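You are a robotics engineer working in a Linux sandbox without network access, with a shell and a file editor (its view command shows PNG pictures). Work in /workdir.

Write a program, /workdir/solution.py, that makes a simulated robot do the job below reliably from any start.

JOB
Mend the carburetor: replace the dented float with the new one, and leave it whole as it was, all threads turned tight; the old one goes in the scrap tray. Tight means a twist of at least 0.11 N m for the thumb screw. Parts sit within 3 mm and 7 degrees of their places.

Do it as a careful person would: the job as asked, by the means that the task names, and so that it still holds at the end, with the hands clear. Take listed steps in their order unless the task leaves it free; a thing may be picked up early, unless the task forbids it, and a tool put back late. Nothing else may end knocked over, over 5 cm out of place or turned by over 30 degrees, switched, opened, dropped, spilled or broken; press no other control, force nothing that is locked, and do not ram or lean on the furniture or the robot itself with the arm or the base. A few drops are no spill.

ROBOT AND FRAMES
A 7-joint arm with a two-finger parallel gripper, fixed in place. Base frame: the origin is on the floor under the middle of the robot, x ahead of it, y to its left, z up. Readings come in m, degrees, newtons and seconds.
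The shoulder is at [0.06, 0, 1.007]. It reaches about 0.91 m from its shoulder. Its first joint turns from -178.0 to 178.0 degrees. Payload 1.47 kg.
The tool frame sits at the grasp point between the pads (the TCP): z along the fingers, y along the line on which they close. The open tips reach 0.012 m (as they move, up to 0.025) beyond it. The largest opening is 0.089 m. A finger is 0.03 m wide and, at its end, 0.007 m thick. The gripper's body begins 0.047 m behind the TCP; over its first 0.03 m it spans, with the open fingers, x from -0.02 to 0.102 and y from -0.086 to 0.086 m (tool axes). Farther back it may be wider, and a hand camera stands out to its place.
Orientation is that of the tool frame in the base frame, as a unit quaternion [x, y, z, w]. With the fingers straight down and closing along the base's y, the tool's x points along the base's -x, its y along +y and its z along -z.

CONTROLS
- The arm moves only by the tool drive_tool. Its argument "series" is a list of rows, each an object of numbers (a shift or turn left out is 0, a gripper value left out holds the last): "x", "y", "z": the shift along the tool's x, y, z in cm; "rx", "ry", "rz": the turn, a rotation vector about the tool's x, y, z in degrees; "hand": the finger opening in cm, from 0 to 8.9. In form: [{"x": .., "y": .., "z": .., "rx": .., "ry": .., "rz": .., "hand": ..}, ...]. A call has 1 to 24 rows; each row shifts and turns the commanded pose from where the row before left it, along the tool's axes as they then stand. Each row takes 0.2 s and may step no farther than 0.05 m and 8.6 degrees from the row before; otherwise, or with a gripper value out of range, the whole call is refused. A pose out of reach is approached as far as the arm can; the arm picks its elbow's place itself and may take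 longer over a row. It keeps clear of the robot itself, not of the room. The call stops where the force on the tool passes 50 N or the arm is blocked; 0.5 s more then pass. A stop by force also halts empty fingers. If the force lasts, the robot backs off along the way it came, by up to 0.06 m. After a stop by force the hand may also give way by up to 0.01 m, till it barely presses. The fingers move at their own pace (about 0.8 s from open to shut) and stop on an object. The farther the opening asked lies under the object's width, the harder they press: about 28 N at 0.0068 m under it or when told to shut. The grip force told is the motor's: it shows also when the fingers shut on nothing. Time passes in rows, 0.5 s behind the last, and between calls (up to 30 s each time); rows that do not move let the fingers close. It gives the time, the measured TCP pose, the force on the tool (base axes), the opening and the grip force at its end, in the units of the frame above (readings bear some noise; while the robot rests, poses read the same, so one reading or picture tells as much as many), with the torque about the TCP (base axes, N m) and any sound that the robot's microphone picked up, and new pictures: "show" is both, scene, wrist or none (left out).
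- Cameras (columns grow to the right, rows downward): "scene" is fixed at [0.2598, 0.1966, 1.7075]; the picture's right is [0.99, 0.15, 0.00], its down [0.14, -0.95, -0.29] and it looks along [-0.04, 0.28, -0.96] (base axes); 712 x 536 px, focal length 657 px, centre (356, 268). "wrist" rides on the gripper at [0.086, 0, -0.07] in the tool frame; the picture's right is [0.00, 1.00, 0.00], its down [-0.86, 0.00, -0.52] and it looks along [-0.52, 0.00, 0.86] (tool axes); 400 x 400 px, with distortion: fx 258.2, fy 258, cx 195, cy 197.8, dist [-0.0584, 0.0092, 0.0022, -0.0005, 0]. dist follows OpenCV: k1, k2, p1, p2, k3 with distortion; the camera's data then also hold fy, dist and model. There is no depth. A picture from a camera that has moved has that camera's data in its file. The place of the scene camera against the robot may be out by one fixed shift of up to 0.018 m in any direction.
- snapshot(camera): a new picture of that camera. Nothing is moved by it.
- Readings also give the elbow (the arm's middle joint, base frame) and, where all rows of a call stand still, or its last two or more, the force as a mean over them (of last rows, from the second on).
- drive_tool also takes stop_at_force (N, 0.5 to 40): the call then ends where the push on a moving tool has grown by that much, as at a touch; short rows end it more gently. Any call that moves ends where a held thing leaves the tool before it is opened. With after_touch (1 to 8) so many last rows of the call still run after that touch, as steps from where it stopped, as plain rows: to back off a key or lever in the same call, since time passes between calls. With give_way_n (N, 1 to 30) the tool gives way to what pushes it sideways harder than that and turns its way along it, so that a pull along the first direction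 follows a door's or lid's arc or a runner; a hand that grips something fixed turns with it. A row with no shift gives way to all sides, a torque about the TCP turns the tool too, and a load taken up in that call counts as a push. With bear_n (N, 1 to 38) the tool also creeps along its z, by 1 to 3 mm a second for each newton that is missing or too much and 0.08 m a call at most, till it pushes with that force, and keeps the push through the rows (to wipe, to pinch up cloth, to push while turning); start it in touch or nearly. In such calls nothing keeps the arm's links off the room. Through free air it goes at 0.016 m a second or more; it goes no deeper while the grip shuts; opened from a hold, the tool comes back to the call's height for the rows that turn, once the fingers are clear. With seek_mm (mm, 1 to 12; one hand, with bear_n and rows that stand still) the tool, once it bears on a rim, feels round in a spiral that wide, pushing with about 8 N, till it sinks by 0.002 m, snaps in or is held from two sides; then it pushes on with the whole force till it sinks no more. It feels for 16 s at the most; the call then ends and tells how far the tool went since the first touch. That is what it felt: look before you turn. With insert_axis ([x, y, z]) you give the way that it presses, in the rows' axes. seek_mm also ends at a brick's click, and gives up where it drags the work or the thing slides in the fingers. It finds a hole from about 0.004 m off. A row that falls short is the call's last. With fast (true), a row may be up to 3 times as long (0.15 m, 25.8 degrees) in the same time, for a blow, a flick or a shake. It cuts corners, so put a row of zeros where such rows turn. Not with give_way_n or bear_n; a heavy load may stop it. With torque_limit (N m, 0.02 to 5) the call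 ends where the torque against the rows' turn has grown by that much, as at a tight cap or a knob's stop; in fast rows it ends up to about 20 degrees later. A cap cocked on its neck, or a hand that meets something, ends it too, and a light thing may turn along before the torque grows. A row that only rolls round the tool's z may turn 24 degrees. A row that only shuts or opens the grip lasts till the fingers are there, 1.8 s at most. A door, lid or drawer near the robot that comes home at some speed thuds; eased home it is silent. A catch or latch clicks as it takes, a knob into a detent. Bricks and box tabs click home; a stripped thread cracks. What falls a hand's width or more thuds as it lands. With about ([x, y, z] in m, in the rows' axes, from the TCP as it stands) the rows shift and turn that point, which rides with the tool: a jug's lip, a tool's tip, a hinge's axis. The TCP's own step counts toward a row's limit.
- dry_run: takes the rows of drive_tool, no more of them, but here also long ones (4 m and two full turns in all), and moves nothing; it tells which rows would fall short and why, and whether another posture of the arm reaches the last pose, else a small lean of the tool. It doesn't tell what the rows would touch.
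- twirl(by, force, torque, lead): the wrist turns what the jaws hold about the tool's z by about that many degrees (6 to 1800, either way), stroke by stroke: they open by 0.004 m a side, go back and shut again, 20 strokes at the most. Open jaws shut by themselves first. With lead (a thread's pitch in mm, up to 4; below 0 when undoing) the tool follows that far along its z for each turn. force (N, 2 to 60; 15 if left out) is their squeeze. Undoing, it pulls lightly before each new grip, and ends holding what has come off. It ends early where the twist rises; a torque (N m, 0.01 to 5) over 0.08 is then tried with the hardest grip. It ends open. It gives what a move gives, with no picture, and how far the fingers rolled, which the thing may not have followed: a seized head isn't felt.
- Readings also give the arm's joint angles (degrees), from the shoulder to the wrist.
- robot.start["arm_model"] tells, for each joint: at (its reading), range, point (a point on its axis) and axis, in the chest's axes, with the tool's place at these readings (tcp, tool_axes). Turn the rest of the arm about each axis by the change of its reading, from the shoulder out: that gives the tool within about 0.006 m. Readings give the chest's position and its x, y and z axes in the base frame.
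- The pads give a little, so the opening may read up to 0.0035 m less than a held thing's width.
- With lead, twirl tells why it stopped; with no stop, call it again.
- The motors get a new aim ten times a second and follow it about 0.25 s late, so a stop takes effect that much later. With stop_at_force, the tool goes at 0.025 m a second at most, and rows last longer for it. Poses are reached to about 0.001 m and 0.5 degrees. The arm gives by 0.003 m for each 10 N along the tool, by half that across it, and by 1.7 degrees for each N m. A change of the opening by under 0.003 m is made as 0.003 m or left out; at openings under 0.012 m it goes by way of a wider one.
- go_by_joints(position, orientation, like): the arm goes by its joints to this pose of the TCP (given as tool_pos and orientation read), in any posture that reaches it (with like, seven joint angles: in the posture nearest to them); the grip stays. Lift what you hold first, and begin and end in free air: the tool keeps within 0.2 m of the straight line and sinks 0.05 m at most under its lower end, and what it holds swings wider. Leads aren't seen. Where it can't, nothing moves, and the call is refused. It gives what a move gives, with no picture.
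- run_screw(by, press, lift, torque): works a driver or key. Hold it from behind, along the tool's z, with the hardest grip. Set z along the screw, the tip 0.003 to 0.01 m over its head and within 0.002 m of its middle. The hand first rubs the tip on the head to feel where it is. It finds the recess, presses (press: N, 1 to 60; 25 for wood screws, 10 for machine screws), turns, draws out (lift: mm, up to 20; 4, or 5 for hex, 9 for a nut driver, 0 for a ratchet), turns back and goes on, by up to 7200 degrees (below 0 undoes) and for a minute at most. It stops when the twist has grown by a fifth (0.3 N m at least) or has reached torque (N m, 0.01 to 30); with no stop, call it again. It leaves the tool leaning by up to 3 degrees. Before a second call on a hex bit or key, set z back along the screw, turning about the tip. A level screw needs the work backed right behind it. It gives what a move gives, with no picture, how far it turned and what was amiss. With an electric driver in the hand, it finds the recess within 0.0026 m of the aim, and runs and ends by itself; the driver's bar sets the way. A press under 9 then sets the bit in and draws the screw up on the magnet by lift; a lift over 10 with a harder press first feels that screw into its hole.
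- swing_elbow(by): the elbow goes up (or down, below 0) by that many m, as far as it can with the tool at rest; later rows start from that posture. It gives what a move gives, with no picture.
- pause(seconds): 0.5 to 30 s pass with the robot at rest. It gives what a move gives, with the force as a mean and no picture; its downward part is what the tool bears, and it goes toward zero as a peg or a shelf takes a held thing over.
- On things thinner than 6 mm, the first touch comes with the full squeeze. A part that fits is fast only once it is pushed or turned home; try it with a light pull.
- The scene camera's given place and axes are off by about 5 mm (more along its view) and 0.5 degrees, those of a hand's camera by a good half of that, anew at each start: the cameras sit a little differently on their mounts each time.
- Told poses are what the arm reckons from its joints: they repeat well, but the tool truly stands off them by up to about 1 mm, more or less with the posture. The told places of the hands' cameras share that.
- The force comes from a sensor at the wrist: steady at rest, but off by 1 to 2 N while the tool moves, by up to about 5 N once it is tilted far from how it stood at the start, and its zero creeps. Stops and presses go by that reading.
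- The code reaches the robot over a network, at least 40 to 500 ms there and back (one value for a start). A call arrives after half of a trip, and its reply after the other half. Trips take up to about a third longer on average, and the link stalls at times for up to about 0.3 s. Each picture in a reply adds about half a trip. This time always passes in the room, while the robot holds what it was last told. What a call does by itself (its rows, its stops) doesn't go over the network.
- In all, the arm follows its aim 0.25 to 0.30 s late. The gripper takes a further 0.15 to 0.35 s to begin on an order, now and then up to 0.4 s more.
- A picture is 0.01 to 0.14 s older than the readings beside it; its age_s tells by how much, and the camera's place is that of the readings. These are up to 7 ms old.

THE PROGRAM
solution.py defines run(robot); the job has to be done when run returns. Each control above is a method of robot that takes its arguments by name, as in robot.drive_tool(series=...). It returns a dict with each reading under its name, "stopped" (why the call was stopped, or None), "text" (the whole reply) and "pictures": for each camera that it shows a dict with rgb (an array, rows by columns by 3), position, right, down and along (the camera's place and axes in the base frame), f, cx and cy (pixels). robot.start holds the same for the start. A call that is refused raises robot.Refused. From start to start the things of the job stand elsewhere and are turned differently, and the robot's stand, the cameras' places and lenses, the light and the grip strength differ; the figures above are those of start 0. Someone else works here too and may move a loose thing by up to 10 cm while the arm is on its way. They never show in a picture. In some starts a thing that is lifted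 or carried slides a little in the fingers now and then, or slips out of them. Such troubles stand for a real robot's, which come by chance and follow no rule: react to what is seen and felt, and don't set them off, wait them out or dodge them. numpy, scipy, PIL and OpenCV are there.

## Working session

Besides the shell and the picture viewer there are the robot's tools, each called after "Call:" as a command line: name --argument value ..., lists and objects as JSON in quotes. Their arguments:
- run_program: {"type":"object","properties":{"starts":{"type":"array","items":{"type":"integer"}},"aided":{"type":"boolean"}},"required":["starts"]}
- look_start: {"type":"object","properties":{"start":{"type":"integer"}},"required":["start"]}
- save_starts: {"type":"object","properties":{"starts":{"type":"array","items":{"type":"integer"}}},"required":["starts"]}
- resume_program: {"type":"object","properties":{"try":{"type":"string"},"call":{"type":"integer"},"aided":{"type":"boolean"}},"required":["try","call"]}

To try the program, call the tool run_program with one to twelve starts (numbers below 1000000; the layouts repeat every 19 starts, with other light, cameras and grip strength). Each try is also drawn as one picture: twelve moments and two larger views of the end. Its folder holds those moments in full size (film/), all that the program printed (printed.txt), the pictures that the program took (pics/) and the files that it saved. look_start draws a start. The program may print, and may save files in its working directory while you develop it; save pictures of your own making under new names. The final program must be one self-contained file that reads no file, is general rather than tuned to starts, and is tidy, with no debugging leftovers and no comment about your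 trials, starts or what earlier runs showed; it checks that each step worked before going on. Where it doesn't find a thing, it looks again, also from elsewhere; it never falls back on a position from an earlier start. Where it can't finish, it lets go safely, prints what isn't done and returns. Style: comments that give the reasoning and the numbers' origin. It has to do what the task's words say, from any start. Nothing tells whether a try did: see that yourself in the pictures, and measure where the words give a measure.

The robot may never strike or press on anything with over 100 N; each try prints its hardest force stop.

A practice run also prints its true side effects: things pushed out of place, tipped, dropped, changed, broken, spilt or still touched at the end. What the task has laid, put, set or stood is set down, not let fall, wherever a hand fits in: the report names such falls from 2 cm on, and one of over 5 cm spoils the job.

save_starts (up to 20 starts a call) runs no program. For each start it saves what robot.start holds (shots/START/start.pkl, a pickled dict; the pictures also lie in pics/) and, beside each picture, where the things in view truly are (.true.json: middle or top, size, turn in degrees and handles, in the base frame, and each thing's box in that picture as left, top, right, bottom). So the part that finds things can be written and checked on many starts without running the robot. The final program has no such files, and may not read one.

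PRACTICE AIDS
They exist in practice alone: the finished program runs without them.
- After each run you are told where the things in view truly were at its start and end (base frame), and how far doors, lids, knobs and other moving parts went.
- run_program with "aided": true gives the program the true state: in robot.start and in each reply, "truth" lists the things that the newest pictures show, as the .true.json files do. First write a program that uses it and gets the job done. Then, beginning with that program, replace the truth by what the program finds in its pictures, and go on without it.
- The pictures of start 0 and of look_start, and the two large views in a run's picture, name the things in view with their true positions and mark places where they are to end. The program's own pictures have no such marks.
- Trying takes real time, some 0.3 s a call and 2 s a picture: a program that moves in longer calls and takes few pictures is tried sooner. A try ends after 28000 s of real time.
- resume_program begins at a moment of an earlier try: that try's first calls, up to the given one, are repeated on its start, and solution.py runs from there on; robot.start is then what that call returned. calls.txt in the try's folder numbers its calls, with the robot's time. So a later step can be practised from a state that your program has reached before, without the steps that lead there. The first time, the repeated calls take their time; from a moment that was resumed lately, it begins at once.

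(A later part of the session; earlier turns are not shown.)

```bash
cd /workdir && wc -l src/*.py && cat src/00_head.py src/10_geometry.py src/20_parts.py
```

```text
     7 src/00_head.py
   135 src/10_geometry.py
   174 src/20_parts.py
   373 src/30_vision.py
   185 src/40_arm.py
   194 src/50_room.py
   298 src/60_finding.py
   555 src/70_handling.py
    74 src/80_job.py
  1995 total
"""Replaces the dented float of a carburetor with a new one.

The hand camera is calibrated on the carburetor itself, and every part is placed by fitting its shape to the edges in
pictures. One routine, Handler.bring, moves each part: it finds it, picks a grip for which the hand has room at both
ends, sets it down by touch, and looks whether it is in place. After any mishap (a part moved, slid or dropped) it
starts over from wherever the part then is.
"""
import itertools
from collections import namedtuple
from contextlib import suppress
from dataclasses import dataclass
from functools import cached_property, lru_cache

import cv2
import numpy as np
from scipy.fft import fft2, ifft2
from scipy.ndimage import gaussian_filter
from scipy.optimize import least_squares
from scipy.spatial import ConvexHull
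from scipy.spatial.transform import Rotation

MM = 0.001
UP = np.array([0.0, 0.0, 1.0])


class Trouble(Exception):
    """A step did not work; the caller looks again and tries anew."""


class Cramped(Trouble):
    """In its present grip the part cannot be put where it should go."""


class Stuck(Trouble):
    """The part does not go down into its place."""


class OutOfReach(Trouble):
    """The arm cannot take the hand where it should go."""


class Lost(Trouble):
    """A thing was not found anywhere."""


# --------------------------------------------------------------------------
# Poses (4 x 4 matrices, metres and degrees)
# --------------------------------------------------------------------------

def pose(x=0.0, y=0.0, z=0.0, yaw=0.0, pitch=0.0, roll=0.0):
    return frame(Rotation.from_euler("ZYX", [yaw, pitch, roll], degrees=True).as_matrix(), [x, y, z])


def frame(axes, origin):
    T = np.eye(4)
    T[:3, :3], T[:3, 3] = axes, origin
    return T


def inverse(T):
    return frame(T[:3, :3].T, -T[:3, :3].T @ T[:3, 3])


def place(T, points):
    return np.asarray(points, float) @ T[:3, :3].T + T[:3, 3]


def shifted(T, by):
    return frame(T[:3, :3], T[:3, 3] + by)


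def at_height(T, z):
    return shifted(T, (z - T[2, 3]) * UP)


def at_height_all(points, z):
    return points * (1, 1, 0) + z * UP


def turn_matrix(rotation_vector):
    return Rotation.from_rotvec(rotation_vector).as_matrix()


def turn_vector(axes):
    return Rotation.from_matrix(axes).as_rotvec()


def unit(vector):
    return vector / np.linalg.norm(vector)


def rounded(matrix):
    """A key under which nearly equal matrices meet."""
    return tuple(np.round(100 * matrix).astype(int).flat)


def wrap(angle):
    return (angle + 180.0) % 360.0 - 180.0


def bearing(v):
    return np.degrees(np.arctan2(v[1], v[0]))


def turn_about(axis, start, end):
    """The angle from one direction to another, both square to the axis."""
    return np.degrees(np.arctan2(np.cross(start, end) @ axis, start @ end))


def corner(a, b, opposite):
    """A triangle's angle between the sides a and b."""
    return np.degrees(np.arccos((a * a + b * b - opposite * opposite) / (2 * a * b)))


def lean(T):
    """Angle between a part's z and the vertical."""
    return np.degrees(np.arccos(np.clip(T[2, 2], -1.0, 1.0)))


def apart(A, B):
    """Distance and angle between two poses."""
    return np.linalg.norm(A[:3, 3] - B[:3, 3]), np.degrees(np.linalg.norm(turn_vector(A[:3, :3].T @ B[:3, :3])))


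def between(A, B, share):
    return frame(A[:3, :3] @ turn_matrix(share * turn_vector(A[:3, :3].T @ B[:3, :3])),
                 A[:3, 3] + share * (B[:3, 3] - A[:3, 3]))


def turned_up(direction):
    """The smallest turn that makes a direction point up."""
    axis = np.cross(direction, UP)
    angle = np.arctan2(np.linalg.norm(axis), np.dot(direction, UP))
    axis = axis / np.linalg.norm(axis) if np.linalg.norm(axis) > 1e-9 else np.array([1.0, 0.0, 0.0])
    return frame(turn_matrix(axis * angle), np.zeros(3))


def hand_down(position, side, tilt=0.0):
    """Fingers down, the camera towards the bearing `side`. A tilt of 31 degrees makes it look straight down."""
    return pose(*position, yaw=side, roll=180.0) @ pose(pitch=tilt)


# --------------------------------------------------------------------------
# Shapes. Sizes are in mm, measured on the parts in rectified pictures and by touch.
# --------------------------------------------------------------------------

def outline(half_x, half_y, radius, z, x=0.0, y=0.0, steps=6):
    """Corners of a rounded rectangle (or a circle), anticlockwise."""
    corners = []
    for k, (sx, sy) in enumerate([(1, 1), (-1, 1), (-1, -1), (1, -1)]):
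        a = np.radians(90 * k + np.linspace(1, 89, steps))
        corners.append(np.c_[x + sx * (half_x - radius) + radius * np.cos(a),
                             y + sy * (half_y - radius) + radius * np.sin(a), np.full(steps, z)])
    return np.vstack(corners) * MM


def circle(radius, z, x=0.0, y=0.0):
    return outline(radius, radius, radius, z, x, y)


def prism(half_x, half_y, radius, z0, z1, x=0.0, y=0.0, bevel=0.0):
    """An upright prism with rounded corners; `bevel` rounds its upper and lower edges."""
    rings = []
    for a in np.radians([0, 30, 60, 90] if bevel else [0]):
        inset, drop = bevel * (1 - np.cos(a)), bevel * (1 - np.sin(a))
        rings += [outline(half_x - inset, half_y - inset, radius - inset, z, x, y) for z in (z0 + drop, z1 - drop)]
    return np.vstack(rings)


def cylinder(radius, z0, z1, x=0.0, y=0.0):
    return prism(radius, radius, radius, z0, z1, x, y)


def box(x0, x1, y0, y1, z0, z1):
    return np.array(list(itertools.product((x0, x1), (y0, y1), (z0, z1)))) * MM


class Solid:
    """A convex body. `cue` names the colour measure that is high inside its silhouette; without one it only hides."""

    def __init__(self, points, cue=None):
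        self.points, self.cue = points, cue
        self.faces = np.unique(ConvexHull(points).equations.round(6), axis=0)

    def hides(self, eye, points, slack):
        """Which sight lines from the eye to the points run through the body, grown by `slack`."""
        normals, offsets = self.faces[:, :3], self.faces[:, 3] - slack
        start, rate = normals @ eye + offsets, (points - eye) @ normals.T
        share = -start / np.where(np.abs(rate) < 1e-9, 1e-9, rate)
        enter = np.where(rate < 0, share, 0.0).max(axis=1)
        leave = np.where(rate >= 0, share, 1.0).min(axis=1)
        return enter < np.minimum(leave, 1.0)

    def distance(self, points):
        """Distance to the farthest face plane: negative inside, never more than the true distance outside."""
        return (points @ self.faces[:, :3].T + self.faces[:, 3]).max(axis=1)


@dataclass(eq=False)
class Shape:
    name: str
    solids: list
    rims: list = ()         # level closed curves, each with the cue that is high inside it
    cue: str = None         # the colour by which it is searched for
    ups: list = (UP,)       # its own directions that can point up when it lies still, the handiest first
    pinches: list = ()      # places between two parallel faces: middle (mm), closing line, width (mm), dislike
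    turns: int = 1          # it looks the same this many times in a turn about its z
    drab: bool = False      # its colour is too near the bench's or the floor's to search by

    @cached_property
    def points(self):
        return np.vstack([solid.points for solid in self.solids])

    @cached_property
    def inner(self):
        """Points well inside its two main bodies, where its colour is sampled."""
        return np.vstack([share * solid.points + (1 - share) * solid.points.mean(axis=0)
                          for solid in self.solids[:2] for share in (0.4, 0.8)])

    def bottom(self, T):
        return place(T, self.points)[:, 2].min()

    def stood(self, T, level):
        """The pose T, raised or lowered until the shape touches that level."""
        return shifted(T, (level - self.bottom(T)) * UP)

    def settled(self, T):
        """How it would lie when let go in the pose T: the index in `ups`, the pose, and how far it has to tip."""
        tips = [(lean(S @ inverse(turned_up(up))), k, S) for k, up in enumerate(self.ups) for S in self.alike(T)]
        tip, k, S = min(tips, key=lambda option: option[0])
        return k, frame(turned_up(S[:3, :3] @ self.ups[k])[:3, :3] @ S[:3, :3], T[:3, 3]), tip

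    def alike(self, T):
        return [T @ pose(yaw=360.0 * k / self.turns) for k in range(self.turns)]


X, Y, Z = np.eye(3)

# The carburetor's frame: origin in the middle of the body's top face, x along the two screws, y towards the barrels.
BENCH_Z = -115 * MM
SCREW_HOLES = [(50, -40), (-50, -40)]
DOWELS = [(50, 10), (-50, 48)]
BOWL_RIM = np.array([(40, 0, 0), (-40, 0, 0), (-40, -16, 0), (-47.5, -16, 0), (-47.5, -32, 0), (-40, -32, 0),
                     (-40, -51.7, 0), (40, -51.7, 0), (40, -32, 0), (47.5, -32, 0), (47.5, -16, 0), (40, -16, 0)]) * MM

BODY = Shape("carburetor body",
             [Solid(prism(59.2, 59.2, 9, -12, -0.2), "any")] + [Solid(cylinder(3, 0, 6, *d)) for d in DOWELS],
             [(BOWL_RIM, "dark")] + [(circle(18, 0, x, 31), "dark") for x in (-20, 20)]
             + [(circle(2.8, 0, *h), "dark") for h in SCREW_HOLES], cue="olive")

# The air horn is the bowl's lid: a plate with a throat, by which it is carried, and a dome.
HORN = Shape("air horn",
             [Solid(prism(60, 60, 8, 0, 6.3, bevel=2), "any"), Solid(prism(42, 24, 9.6, 6, 36.7, 0, 31), "any"),
              Solid(prism(19, 14, 5, 6, 21, 0, -24))],
             [(outline(38, 20, 7, 36.7, 0, 31), "any")] + [(circle(3.5, 6, *h), "dark") for h in SCREW_HOLES + DOWELS],
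             cue="olive", pinches=[((0, 31, 24.5), Y, 48, 0)], drab=True)

# A screw's origin is the middle of its knurled head, so that it is the same in a grip whichever way it points.
SCREW = Shape("thumb screw",
              [Solid(cylinder(9.8, -6, 6), "red"), Solid(cylinder(6.5, -12, -6), "red"),
               Solid(cylinder(2.4, -26, -12), "red")],
              cue="red", ups=(X, -Z), turns=24,
              pinches=[((0, 0, 0), Y, 20, 0), ((0, 0, -3), Y, 20, 15), ((0, 0, -10), Z, 32.5, 40)])
# Heights of the head's middle: tight and standing on its thread's start (over the body), parked (over the bench).
SCREW_TIGHT_Z, SCREW_START_Z, SCREW_PARKED_Z = 18 * MM, 24.5 * MM, 30 * MM
SCREW_PITCH = 1 * MM
# Half as much again as the 0.11 N m that the job asks for, as a margin for the torque sensor's noise.
TIGHT = 0.17

# The baffle is a bar with a knob; its origin is the middle of the knob.
BAFFLE = Shape("baffle",
               [Solid(box(-46.4, 46.4, -7, 7, -12, -8), "any"), Solid(box(-10.9, 10.9, -7, 7, -8, 8), "any")],
               [(outline(46.4, 7, 0.2, -8), "pale"), (outline(10.9, 7, 0.2, 8), "pale")],
               cue="pale", ups=(Z, Y, -Z), turns=2,
               pinches=[((0, 0, 2), X, 22, 0), ((0, 0, -2), Y, 14, 0), ((0, 0, -2), Z, 20, 20), ((34, 0, -10), Z, 4, 60)])
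BAFFLE_HOME = pose(0, -24 * MM, 6.6 * MM)


def float_shape(name, cue, edges):
    """A float's origin is the middle of its body; its hinge pin lies towards +y, above the middle."""
    return Shape(name, [Solid(prism(20.8, 13.8, 5, -10.3, 10.3, bevel=3.6), edges),
                        Solid(box(-7, 7, 14, 24.3, 2, 3.4), edges),
                        Solid(cylinder(1.3, -18.3, 18.3, 2.7, 25.6)[:, ::-1], "pale")],
                 cue=cue, ups=(Z, Y, -Z, X, -X),
                 pinches=[((0, 3, 0), X, 42, 0), ((0, 0, 0), Z, 20.5, 0), ((0, 6.5, 0), Y, 40.7, 60)])


NEW_FLOAT = float_shape("new float", "brass", "brass")
OLD_FLOAT = float_shape("dented float", "brown", "any")
FLOAT_HOME = pose(0, -33.6 * MM, -19.2 * MM)

# The block for the screws and the tray have their origins on the bench.
BLOCK_HOLES = [(22, 0), (-22, 0)]
BLOCK = Shape("screw block", [Solid(prism(40, 20, 4, 0, 17.8))],
              [(outline(40, 20, 4, 18), "light")] + [(circle(3.2, 18, *h), "dark") for h in BLOCK_HOLES],
              cue="pine", turns=2, drab=True)
TRAY_FLOOR = 4 * MM
TRAY = Shape("scrap tray", [Solid(prism(64.5, 49.5, 9, 0, 26.5), "any")], cue="yellow", turns=2)


def fingertip_reach(opening):
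    """How far the tips stand beyond the TCP: the fingers swing on an arc (touched on a bench)."""
    return np.interp(opening, np.array([0, 15, 28, 40, 55, 70, 89]) * MM,
                     np.array([24.3, 25.2, 25.0, 24.2, 22.2, 18.6, 12.3]) * MM)


def hand_boxes(opening):
    """The hand in the tool frame: tips, fingers and links of both sides, then palm, camera, and the round wrist."""
    tip, gap = fingertip_reach(opening) / MM, opening / MM / 2
    side = [box(-15, 15, gap, gap + 7, tip - 8, tip), box(-15, 15, gap, gap + 14, tip - 36, tip - 8),
            box(-17, 17, gap, gap + 30, tip - 50, tip - 36), box(-19, 19, gap, gap + 42, -95, tip - 50)]
    wrist = [box(-x, x, -y, y, -260, -80) for x, y in ((40, 14), (33, 25), (25, 33), (14, 40))]
    body = [box(-22, 22, -55, 55, -140, -47), box(42, 104, -24, 24, -125, -47)]
    return side + [b * [1, -1, 1] for b in side] + body + wrist
```

```bash
cd /workdir && cat src/40_arm.py src/50_room.py
```

```text
# --------------------------------------------------------------------------
# The arm
# --------------------------------------------------------------------------

# The hand camera in the tool frame, from the robot's data sheet.
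CAMERA_AT, CAMERA_LOOKS = np.array([0.086, 0.0, -0.07]), np.array([-0.517, 0.0, 0.856])
WIDE_OPEN, REACH = 0.088, 0.91
# The last joint ends 175 degrees to either side of "camera away from the robot"; this leaves it a reserve.
MAX_TWIST = 162.0
# From the arm model: the links' lengths, by how many degrees they are cranked, and the wrist's place behind the TCP.
UPPER_ARM, FOREARM, CRANKS = 0.298, 0.351, (10.2, 12.7)
WRIST_BACK, WRIST_ASIDE = 0.247, 0.076


def camera_side(tool):
    """The bearing towards which the camera stands; taken from the closing line, so that a tilt does not change it."""
    return bearing(tool[:3, 1]) + 90.0


def looking_at(point, side, tilt, distance):
    """The tool pose that has a point in the middle of the hand camera's picture."""
    tool = hand_down(point, side, tilt)
    return shifted(tool, -tool[:3, :3] @ (CAMERA_AT + distance * CAMERA_LOOKS))


class Arm:
    """Moves the tool to poses in the base frame, and takes pictures."""

    def __init__(self, robot):
        self.robot, start = robot, robot.start
        self.shoulder = start["chest position"] + np.array(start["arm_model"]["point"][0]) @ start["chest axes"]
        self.wood, self.correction = {}, np.eye(4)
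        self.held_width = None
        self.note(start)

    def note(self, reply, aim=None):
        """Takes in a reply. `aim` is the commanded pose, from which the next rows count."""
        self.reply, self.opening, self.force = reply, reply["grip_width"], np.array(reply["contact_force"])
        self.tool = frame(Rotation.from_quat(reply["orientation"]).as_matrix(), reply["tool_pos"])
        # Each move ends about 0.5 mm off its aim, at random. Counting from the measured pose would add that error
        # to the next move's, so the measurement only nudges the reckoned aim.
        self.aim = self.tool if aim is None or reply["stopped"] else between(aim, self.tool, 0.25)
        # The pads give by up to 3.5 mm; an opening far below that means that they hold nothing.
        if self.held_width and ("left the tool" in (reply["stopped"] or "") or self.opening < self.held_width - 6 * MM):
            self.held_width = None
            raise Trouble("it slipped out of the fingers")

    def azimuth(self, point):
        return bearing(point - self.shoulder)

    def twist(self, tool):
        """How far the camera is turned from the side facing away from the robot: about minus the last joint's angle."""
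        twist = wrap(camera_side(tool) - self.azimuth(tool[:3, 3]))
        if abs(wrap(camera_side(tool) - camera_side(self.aim))) > 3:
            return twist
        # With the elbow swung aside, the hand as it stands may be wound up past 180 degrees.
        wound = -self.reply["joint angles"][6]
        return wound + wrap(twist - wound)

    def wrist_radius(self, tool):
        """How far the wrist would be from the robot's middle."""
        return np.hypot(*(place(tool, (0, 0, -WRIST_BACK)) - self.shoulder)[:2])

    def posture(self, tool):
        """The joint angles of the plain posture at a pose (elbow up, the arm in one plane); None if it has none."""
        along, hub = tool[:3, 2], place(tool, (0, 0, -WRIST_BACK)) - self.shoulder
        forearm = hub * (1, 1, 0)
        # The wrist stands off the tool's axis towards the elbow, whose place depends on it in turn.
        for _ in range(4):
            wrist = hub - WRIST_ASIDE * unit(forearm - (forearm @ along) * along)
            outward, span = unit(wrist * (1, 1, 0)), np.linalg.norm(wrist)
            if not 0.15 < span < UPPER_ARM + FOREARM - 0.005:
                return None
            slope = np.degrees(np.arccos(wrist[2] / span))
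            upper = slope - corner(UPPER_ARM, span, FOREARM) - CRANKS[0]
            lower = slope + corner(FOREARM, span, UPPER_ARM) + CRANKS[1]
            forearm = np.sin(np.radians(lower)) * outward + np.cos(np.radians(lower)) * UP
        hinge = unit(np.cross(forearm, along))
        return np.array([bearing(outward), upper, 0.0, lower - upper, turn_about(forearm, np.cross(UP, outward), hinge),
                         turn_about(hinge, forearm, along), turn_about(along, hinge, -tool[:3, 1])])

    def manages(self, tool):
        """Whether the wrist has joint range to spare at a pose. Near straight, it would spin as the hand moves."""
        joints = self.posture(tool)
        return joints is not None and abs(joints[4]) < 110 and 20 < joints[5] < 165 and abs(joints[6]) < 168

    def wound_up(self):
        """Whether the elbow or the wrist has drifted far from the plain posture, as they do over many moves."""
        plain = self.posture(self.tool)
        return plain is not None and np.abs(self.reply["joint angles"] - plain)[[2, 4]].max() > 50

    def path(self, start, goal, step=0.04, turn=8.0):
        """Poses along a straight line, at most `turn` degrees apart, turning the way that spares the last joint."""
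        swing = (self.twist(goal) - self.twist(start)
                 + wrap(self.azimuth(goal[:3, 3]) - self.azimuth(start[:3, 3])))
        unswung = frame(pose(yaw=-swing)[:3, :3] @ goal[:3, :3], goal[:3, 3])
        length, angle = apart(start, unswung)
        count = int(max(length / step, (abs(swing) + angle) / turn)) + 1
        poses = [(between(start, unswung, k / count), swing * k / count) for k in range(1, count + 1)]
        return [frame(pose(yaw=yaw)[:3, :3] @ T[:3, :3], T[:3, 3]) for T, yaw in poses]

    def rows(self, poses):
        steps = [inverse(a) @ b for a, b in zip([self.aim] + poses, poses)]
        return [dict(zip(("x", "y", "z", "rx", "ry", "rz"),
                         np.r_[100 * step[:3, 3], np.degrees(turn_vector(step[:3, :3]))].tolist())) for step in steps]

    def reaches(self, poses):
        """Whether the arm could go from pose to pose without meeting itself or the end of a joint."""
        if max(np.linalg.norm(T[:3, 3] - self.shoulder) for T in poses) > REACH:
            return False
        way = [T for ends in zip([self.aim] + poses, poses) for T in self.path(*ends, step=0.5, turn=75)]
        return "would fall short" not in self.robot.dry_run(series=self.rows(way))

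    def follow(self, poses, opening=None, **options):
        """Drives through the poses, a row for each. Returns whether a touch (stop_at_force) ended the move."""
        for first in range(0, len(poses), 24):
            part = poses[first:first + 24]
            rows = self.rows(part)
            if opening is not None:
                rows[0]["hand"] = float(100 * opening)
            self.note(self.robot.drive_tool(series=rows, **options), part[-1])
            if "as much as was asked" in (self.reply["stopped"] or ""):
                return True
            # A row that falls short ends the call without a word, so the arrival is checked.
            length, angle = apart(self.tool, part[-1])
            if self.reply["stopped"] or length > 6 * MM or angle > 3:
                self.aim = self.tool
                raise Trouble("the arm met something") if self.reply["stopped"] else OutOfReach("the arm fell short")
        return False

    def move(self, goal, step=0.04, opening=None):
        self.follow(self.path(self.aim, goal, step), opening)

    def feel(self, goal, force=4.0, creep=0.0):
        """Moves at 20 mm/s, the last `creep` metres at 6 mm/s, and stops at a touch; returns whether there was one.

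        A stop comes 0.25 s late and the arm gives 0.3 mm per newton, so these speeds add about 17 and 5 N."""
        length = apart(self.aim, goal)[0]
        slow_from = between(self.aim, goal, 1 - min(creep / (length + 1e-9), 1.0))
        poses = self.path(self.aim, slow_from, 4 * MM) if length > creep else []
        poses += self.path(slow_from, goal, 1.2 * MM) if creep else []
        return self.follow(poses, stop_at_force=force)

    def seek(self, radius):
        """Feels round on a rim, pushing lightly, until the held part sinks in."""
        down = (-UP @ self.tool[:3, :3]).tolist()
        self.note(self.robot.drive_tool(series=[{"x": 0.0}] * 2, bear_n=8, seek_mm=radius / MM, insert_axis=down))

    def open(self, opening):
        self.held_width = None
        if abs(opening - self.opening) > 2 * MM:
            self.note(self.robot.drive_tool(series=[{"hand": float(100 * opening)}]), self.aim)

    def shut(self):
        self.note(self.robot.drive_tool(series=[{"hand": 0.0}]), self.aim)

    def twirl(self, turns, pitch, **options):
        """Turns what the fingers hold along its thread. Returns the turns made and why it stopped early, if it did."""
        self.held_width = None
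        self.note(self.robot.twirl(by=360.0 * turns, lead=float(np.sign(turns) * pitch / MM), force=30, **options))
        return self.reply["fingers rolled"] / 360.0, self.reply["stopped"] or ""

    def unfold(self, goal):
        """Goes by the joints to a pose in the plain posture; in a straight line if that is refused."""
        plain = self.posture(goal)
        if plain is not None:
            with suppress(self.robot.Refused):
                turn = Rotation.from_matrix(goal[:3, :3]).as_quat().tolist()
                self.note(self.robot.go_by_joints(position=goal[:3, 3].tolist(), orientation=turn, like=plain.tolist()))
        self.move(goal)

    def picture(self, camera="wrist"):
        """Taken after a row of rest: it is older than the pose told with it, so the arm must have stopped swaying."""
        self.note(self.robot.drive_tool(series=[{"x": 0.0}], show=camera), self.aim)
        return self.reply["pictures"][camera]

    def view_of(self, picture, camera="wrist", tool=None):
        wood = self.wood[camera] if camera in self.wood else bench_colour([picture])
        if camera == "scene":
            return View(picture, wood, camera_pose(picture))
        return View(picture, wood, camera_pose(picture) @ self.correction, self.tool if tool is None else tool,
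                    self.opening)

    def look(self, camera="wrist"):
        return self.view_of(self.picture(camera), camera)
# --------------------------------------------------------------------------
# Room for the hand
# --------------------------------------------------------------------------

class Thing:
    """A shape, the pose in which it was last seen, and whether it is believed to be there still."""

    def __init__(self, shape, T=None):
        self.shape, self.pose, self.known = shape, T, T is not None
        self.tight, self.missed_at = False, np.full(3, np.inf)

    def solids(self):
        return [Solid(place(self.pose, solid.points)) for solid in self.shape.solids]

    def middle(self):
        points = place(self.pose, self.shape.points)
        return (points.min(axis=0) + points.max(axis=0)) / 2


def surface(corners, spacing):
    """Points on the faces of a box."""
    low, high = corners.min(axis=0), corners.max(axis=0)
    grid = np.array(np.meshgrid(*[np.linspace(a, b, int((b - a) / spacing) + 2) for a, b in zip(low, high)]))
    points = grid.reshape(3, -1).T
    return points[(np.isclose(points, low) | np.isclose(points, high)).any(axis=1)]


@lru_cache(maxsize=None)
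def hand_points(millimetres, fingers_only=False):
    """Points on the hand at an opening. Its upper parts, whose sizes are less well known, are taken 6 mm larger."""
    points = []
    for k, corners in enumerate(hand_boxes(millimetres * MM)):
        if k in (0, 1, 4, 5):
            points.append(surface(corners, 3.5 * MM))
        elif not fingers_only:
            grown = corners + 6 * MM * np.sign(corners - corners.mean(axis=0)) * (1, 1, k >= 8)
            points.append(surface(grown, 8 * MM))
    return np.vstack(points)


@lru_cache(maxsize=None)
def part_points(shape):
    return np.vstack([surface(solid.points, 4 * MM) if len(solid.points) == 8 else np.vstack(
        [(solid.points - solid.points.mean(axis=0)) * (share, share, 1) + solid.points.mean(axis=0)
         for share in (1.0, 0.8, 0.6, 0.4, 0.2)]) for solid in shape.solids])


# A grip is the tool's pose in the part's frame, the part's width there, and how much it is disliked.
Grip = namedtuple("Grip", "tool width cost")


@lru_cache(maxsize=None)
def grips(shape, askew):
    """All ways to pinch a shape, 15 degrees apart, in which the fingers meet it with their pads alone.

    In grips that are askew the closing fingers first turn the part, so it is not known exactly how they hold it."""
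    found = []
    for (middle, line, width, dislike), sign, angle in itertools.product(shape.pinches, (1, -1), range(0, 360, 15)):
        closing = sign * line
        along = turn_matrix(np.radians(angle) * closing) @ np.roll(line, 1)
        square = frame(np.column_stack([np.cross(closing, along), closing, along]), np.array(middle) * MM)
        fingers = np.vstack([hand_points(int(width) + gap, True) for gap in (8 if askew else 3, 12)])
        # The tips reach `depth` mm past the pinch's middle, which lies `aside` mm off the pads' middle.
        ways = [(0, skew) for skew in (-15, 15, -30, 30)] if askew else [(aside, 0) for aside in (0, -4, 4, -8, 8)]
        for depth, (aside, skew) in itertools.product((8, 5, 3), ways):
            tool = square @ pose(-aside * MM, 0, depth * MM - fingertip_reach(width * MM), yaw=skew)
            points = place(tool, fingers)
            if min(solid.distance(points).min() for solid in shape.solids) > 0.5 * MM:
                found.append(Grip(tool, width * MM, dislike + 0.7 * (8 - depth) ** 2 + 2.5 * abs(aside) + abs(skew)))
    return found


class Bench:
    """A map of the bench around the carburetor, in the carburetor's frame: what is bare, and how high things stand."""

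    # The work area reaches SIDE to either side. On the left the bench ends at a wall, which has the bench's colour.
    HALF, CELL, SIDE, WALL = 0.5, 1 * MM, 0.335, -0.405
    # What the carburetor has below its top face: base plate with bolts, throttle lever, fuel inlet.
    FITTINGS = [box(-85, 85, -36, 92, -115, -100), box(-88, -59, 12, 52, -115, -40), box(10, 30, -92, -59, -115, -10)]
    # The body in convex pieces that leave the bowl and its notches open; they hide things from the camera.
    BULK = [box(-59, 59, -59, 59, -45, -31.5), box(-59, 59, 1, 59, -45, -1), box(-59, 59, -59, -52.7, -45, -1),
            box(-59, -41, -59, 59, -45, -7), box(41, 59, -59, 59, -45, -7), box(-45, 45, 10, 50, -115, -45)]

    def __init__(self, carburetor, views):
        self.frame, self.z = carburetor, carburetor[2, 3] + BENCH_Z
        self.local = inverse(carburetor)
        self.bulk = [Solid(place(carburetor, corners)) for corners in self.BULK]
        size = int(2 * self.HALF / self.CELL)

        # The bench's colour on a 4 mm grid: the median over the views that show each place.
        steps = (np.arange(size // 4) * 4 + 2) * self.CELL - self.HALF
        x, y = np.meshgrid(steps, steps)
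        ground = place(carburetor, np.dstack([x, y, np.full_like(x, BENCH_Z)]))
        colours = []
        for view in views:
            hidden = ~view.shows(ground.reshape(-1, 3), self.bulk).reshape(x.shape)
            colours.append(np.ma.array(view.read(cv2.blur(view.channels, (3, 3)), view.project(ground)),
                                       mask=np.dstack([hidden] * 3)))
        colour = np.ma.median(np.ma.array(colours), axis=0)
        r, g, b = np.moveaxis(colour.filled(0.0), 2, 0)

        # The floor is only a little less red than the bench, so the front edge is found as a long straight step
        # in redness: over 0.04 there, under 0.02 along the grain.
        redness = np.ma.log((colour[..., 0] + 0.1) / (colour[..., 1] + 0.1))[:, np.abs(steps) < 0.25]
        step = np.ma.median(redness[3:] - redness[:-3], axis=1).filled(1.0)
        self.front = steps[1:-2][(step > 0.032) & (steps[1:-2] < -0.1)].max(initial=-self.HALF)
        bare = (tint(r, g, b) < 0.3) & (g > 0.2) & (y > self.front + 0.005)
        bare = cv2.morphologyEx(bare.astype(np.uint8), cv2.MORPH_CLOSE, np.ones((3, 3)))
        self.bare = cv2.resize(bare, (size, size), interpolation=cv2.INTER_NEAREST)

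        self.fixed = np.full((size, size), self.z, np.float32)
        # A large white patch behind the carburetor is the leaflet on its stand, 0.27 m tall. It leans away, rising
        # less than 2 mm for each mm behind its foot.
        paper = ((b > 1.35 * r) & (g > 0.9) & (y > 0.1)).astype(np.uint8)
        for contour in cv2.findContours(paper, cv2.RETR_EXTERNAL, cv2.CHAIN_APPROX_SIMPLE)[0]:
            if cv2.contourArea(contour) * (4 * self.CELL) ** 2 > 0.003:
                self.stamp(self.fixed, at_height_all(ground[contour[:, 0, 1], contour[:, 0, 0]], self.z + 0.27), 10)
        np.minimum(self.fixed, self.z + 2 * self.CELL * np.cumsum(self.fixed > self.z + 0.1, axis=0), out=self.fixed)
        # Whatever stands beyond the work area's sides is taken to be as tall as the ignition leads there.
        across = np.arange(size) * self.CELL - self.HALF
        self.fixed[(self.bare == 0) & (np.abs(across) > self.SIDE)] = self.z + 0.23
        self.fixed[:, across < self.WALL] = self.z + 2.0
        for corners in self.FITTINGS + [BODY.solids[0].points]:
            self.stamp(self.fixed, place(carburetor, corners), 3)
        for dowel in BODY.solids[1:]:
            self.stamp(self.fixed, place(carburetor, dowel.points), 1)
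        # The bowl, less 1 mm all round; its floor is 30.5 mm down.
        cv2.fillPoly(self.fixed, [self.cells(place(carburetor, box(-38.4, 38.4, -50.4, -1, 0, 0)[[0, 2, 6, 4]]))],
                     float(carburetor[2, 3] - 30.5 * MM))
        self.furnish([])

    def cells(self, points):
        cells = np.round((place(self.local, points)[:, :2] + self.HALF) / self.CELL)
        return np.clip(cells, 0, 2 * self.HALF / self.CELL - 1).astype(np.int32)

    def stamp(self, heights, points, margin):
        """Raises the map to the points' top over their outline, widened by `margin` cells."""
        hull = cv2.convexHull(self.cells(points))
        low, high = np.maximum(hull.min(axis=(0, 1)) - margin, 0), hull.max(axis=(0, 1)) + margin + 1
        patch = heights[low[1]:high[1], low[0]:high[0]]
        mask = np.zeros(patch.shape, np.uint8)
        cv2.fillConvexPoly(mask, hull - low, 1)
        cv2.polylines(mask, [hull - low], True, 1, 2 * margin)
        np.maximum(patch, points[:, 2].max(), out=patch, where=mask > 0)

    def furnish(self, things):
        self.heights = self.fixed.copy()
        for thing in things:
            if thing.shape is TRAY:
                rim = place(thing.pose, outline(63, 48, 9, 28))
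                self.stamp(self.heights, at_height_all(rim, self.z + TRAY_FLOOR), 0)
                for ends in zip(rim, np.roll(rim, 1, axis=0)):
                    self.stamp(self.heights, np.array(ends), 5)
            else:
                for solid in thing.shape.solids:
                    self.stamp(self.heights, place(thing.pose, solid.points), 2)
        # Fast moves have no fine force stop. They keep 10 mm from all sides, since the arm cuts corners, and stay
        # over the tallest loose thing (37 mm) everywhere, since somebody may have moved it.
        self.padded = np.maximum(cv2.dilate(self.heights, np.ones((21, 21))), self.z + 37 * MM)

    def clearance(self, points, fast=False):
        """How far the points could be lowered before one meets something; below 0 they are in something."""
        column, row = self.cells(points).T
        return (points[:, 2] - (self.padded if fast else self.heights)[row, column]).min()

    def has_room(self, tool, millimetres):
        """Whether the hand, opened that far, stands 1.5 mm clear. The bench alone is much quicker to test."""
        points = hand_points(millimetres)
        return ((points @ tool[2, :3]).min() + tool[2, 3] > self.z + 1.5 * MM
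                and self.clearance(place(tool, points)) > 1.5 * MM)

    def covers(self, point):
        """Whether a point lies over the part of the bench that things can have got to."""
        x, y, _ = place(self.local, point)
        return abs(x) < self.SIDE + 0.05 and self.front - 0.02 < y < 0.35

    def shun(self, point, radius):
        cv2.circle(self.bare, self.cells(point[None])[0].tolist(), int(radius / self.CELL), 0, -1)

    def free_spots(self, half_size, count=6):
        """Bare places for a thing, best first: with room for the hand around it, but not far from the carburetor."""
        free = (self.bare > 0) & (self.heights < self.z + 1 * MM)
        room = cv2.distanceTransform(np.pad(free, 1).astype(np.uint8), cv2.DIST_C, 3)[1:-1:5, 1:-1:5] * self.CELL
        x, y = np.meshgrid(*[np.arange(len(room)) * 5 * self.CELL - self.HALF] * 2)
        # Up to 45 mm of room all round is worth having: an open finger needs that much. The arm's links pass
        # over what lies behind the carburetor, and the leaflet stands there, so the front is preferred.
        cost = np.hypot(x, y) + 0.3 * np.maximum(y, 0) - 4 * np.minimum(room - half_size, 0.045)
        cost[(room < half_size + 6 * MM) | (np.abs(x) > self.SIDE - half_size - 0.02)] = np.inf
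        spots = []
        while len(spots) < count and np.isfinite(cost.min()):
            at = np.unravel_index(cost.argmin(), cost.shape)
            spots.append(place(self.frame, (x[at], y[at], BENCH_Z)))
            cost[np.hypot(x - x[at], y - y[at]) < 0.05] = np.inf
        return spots
```

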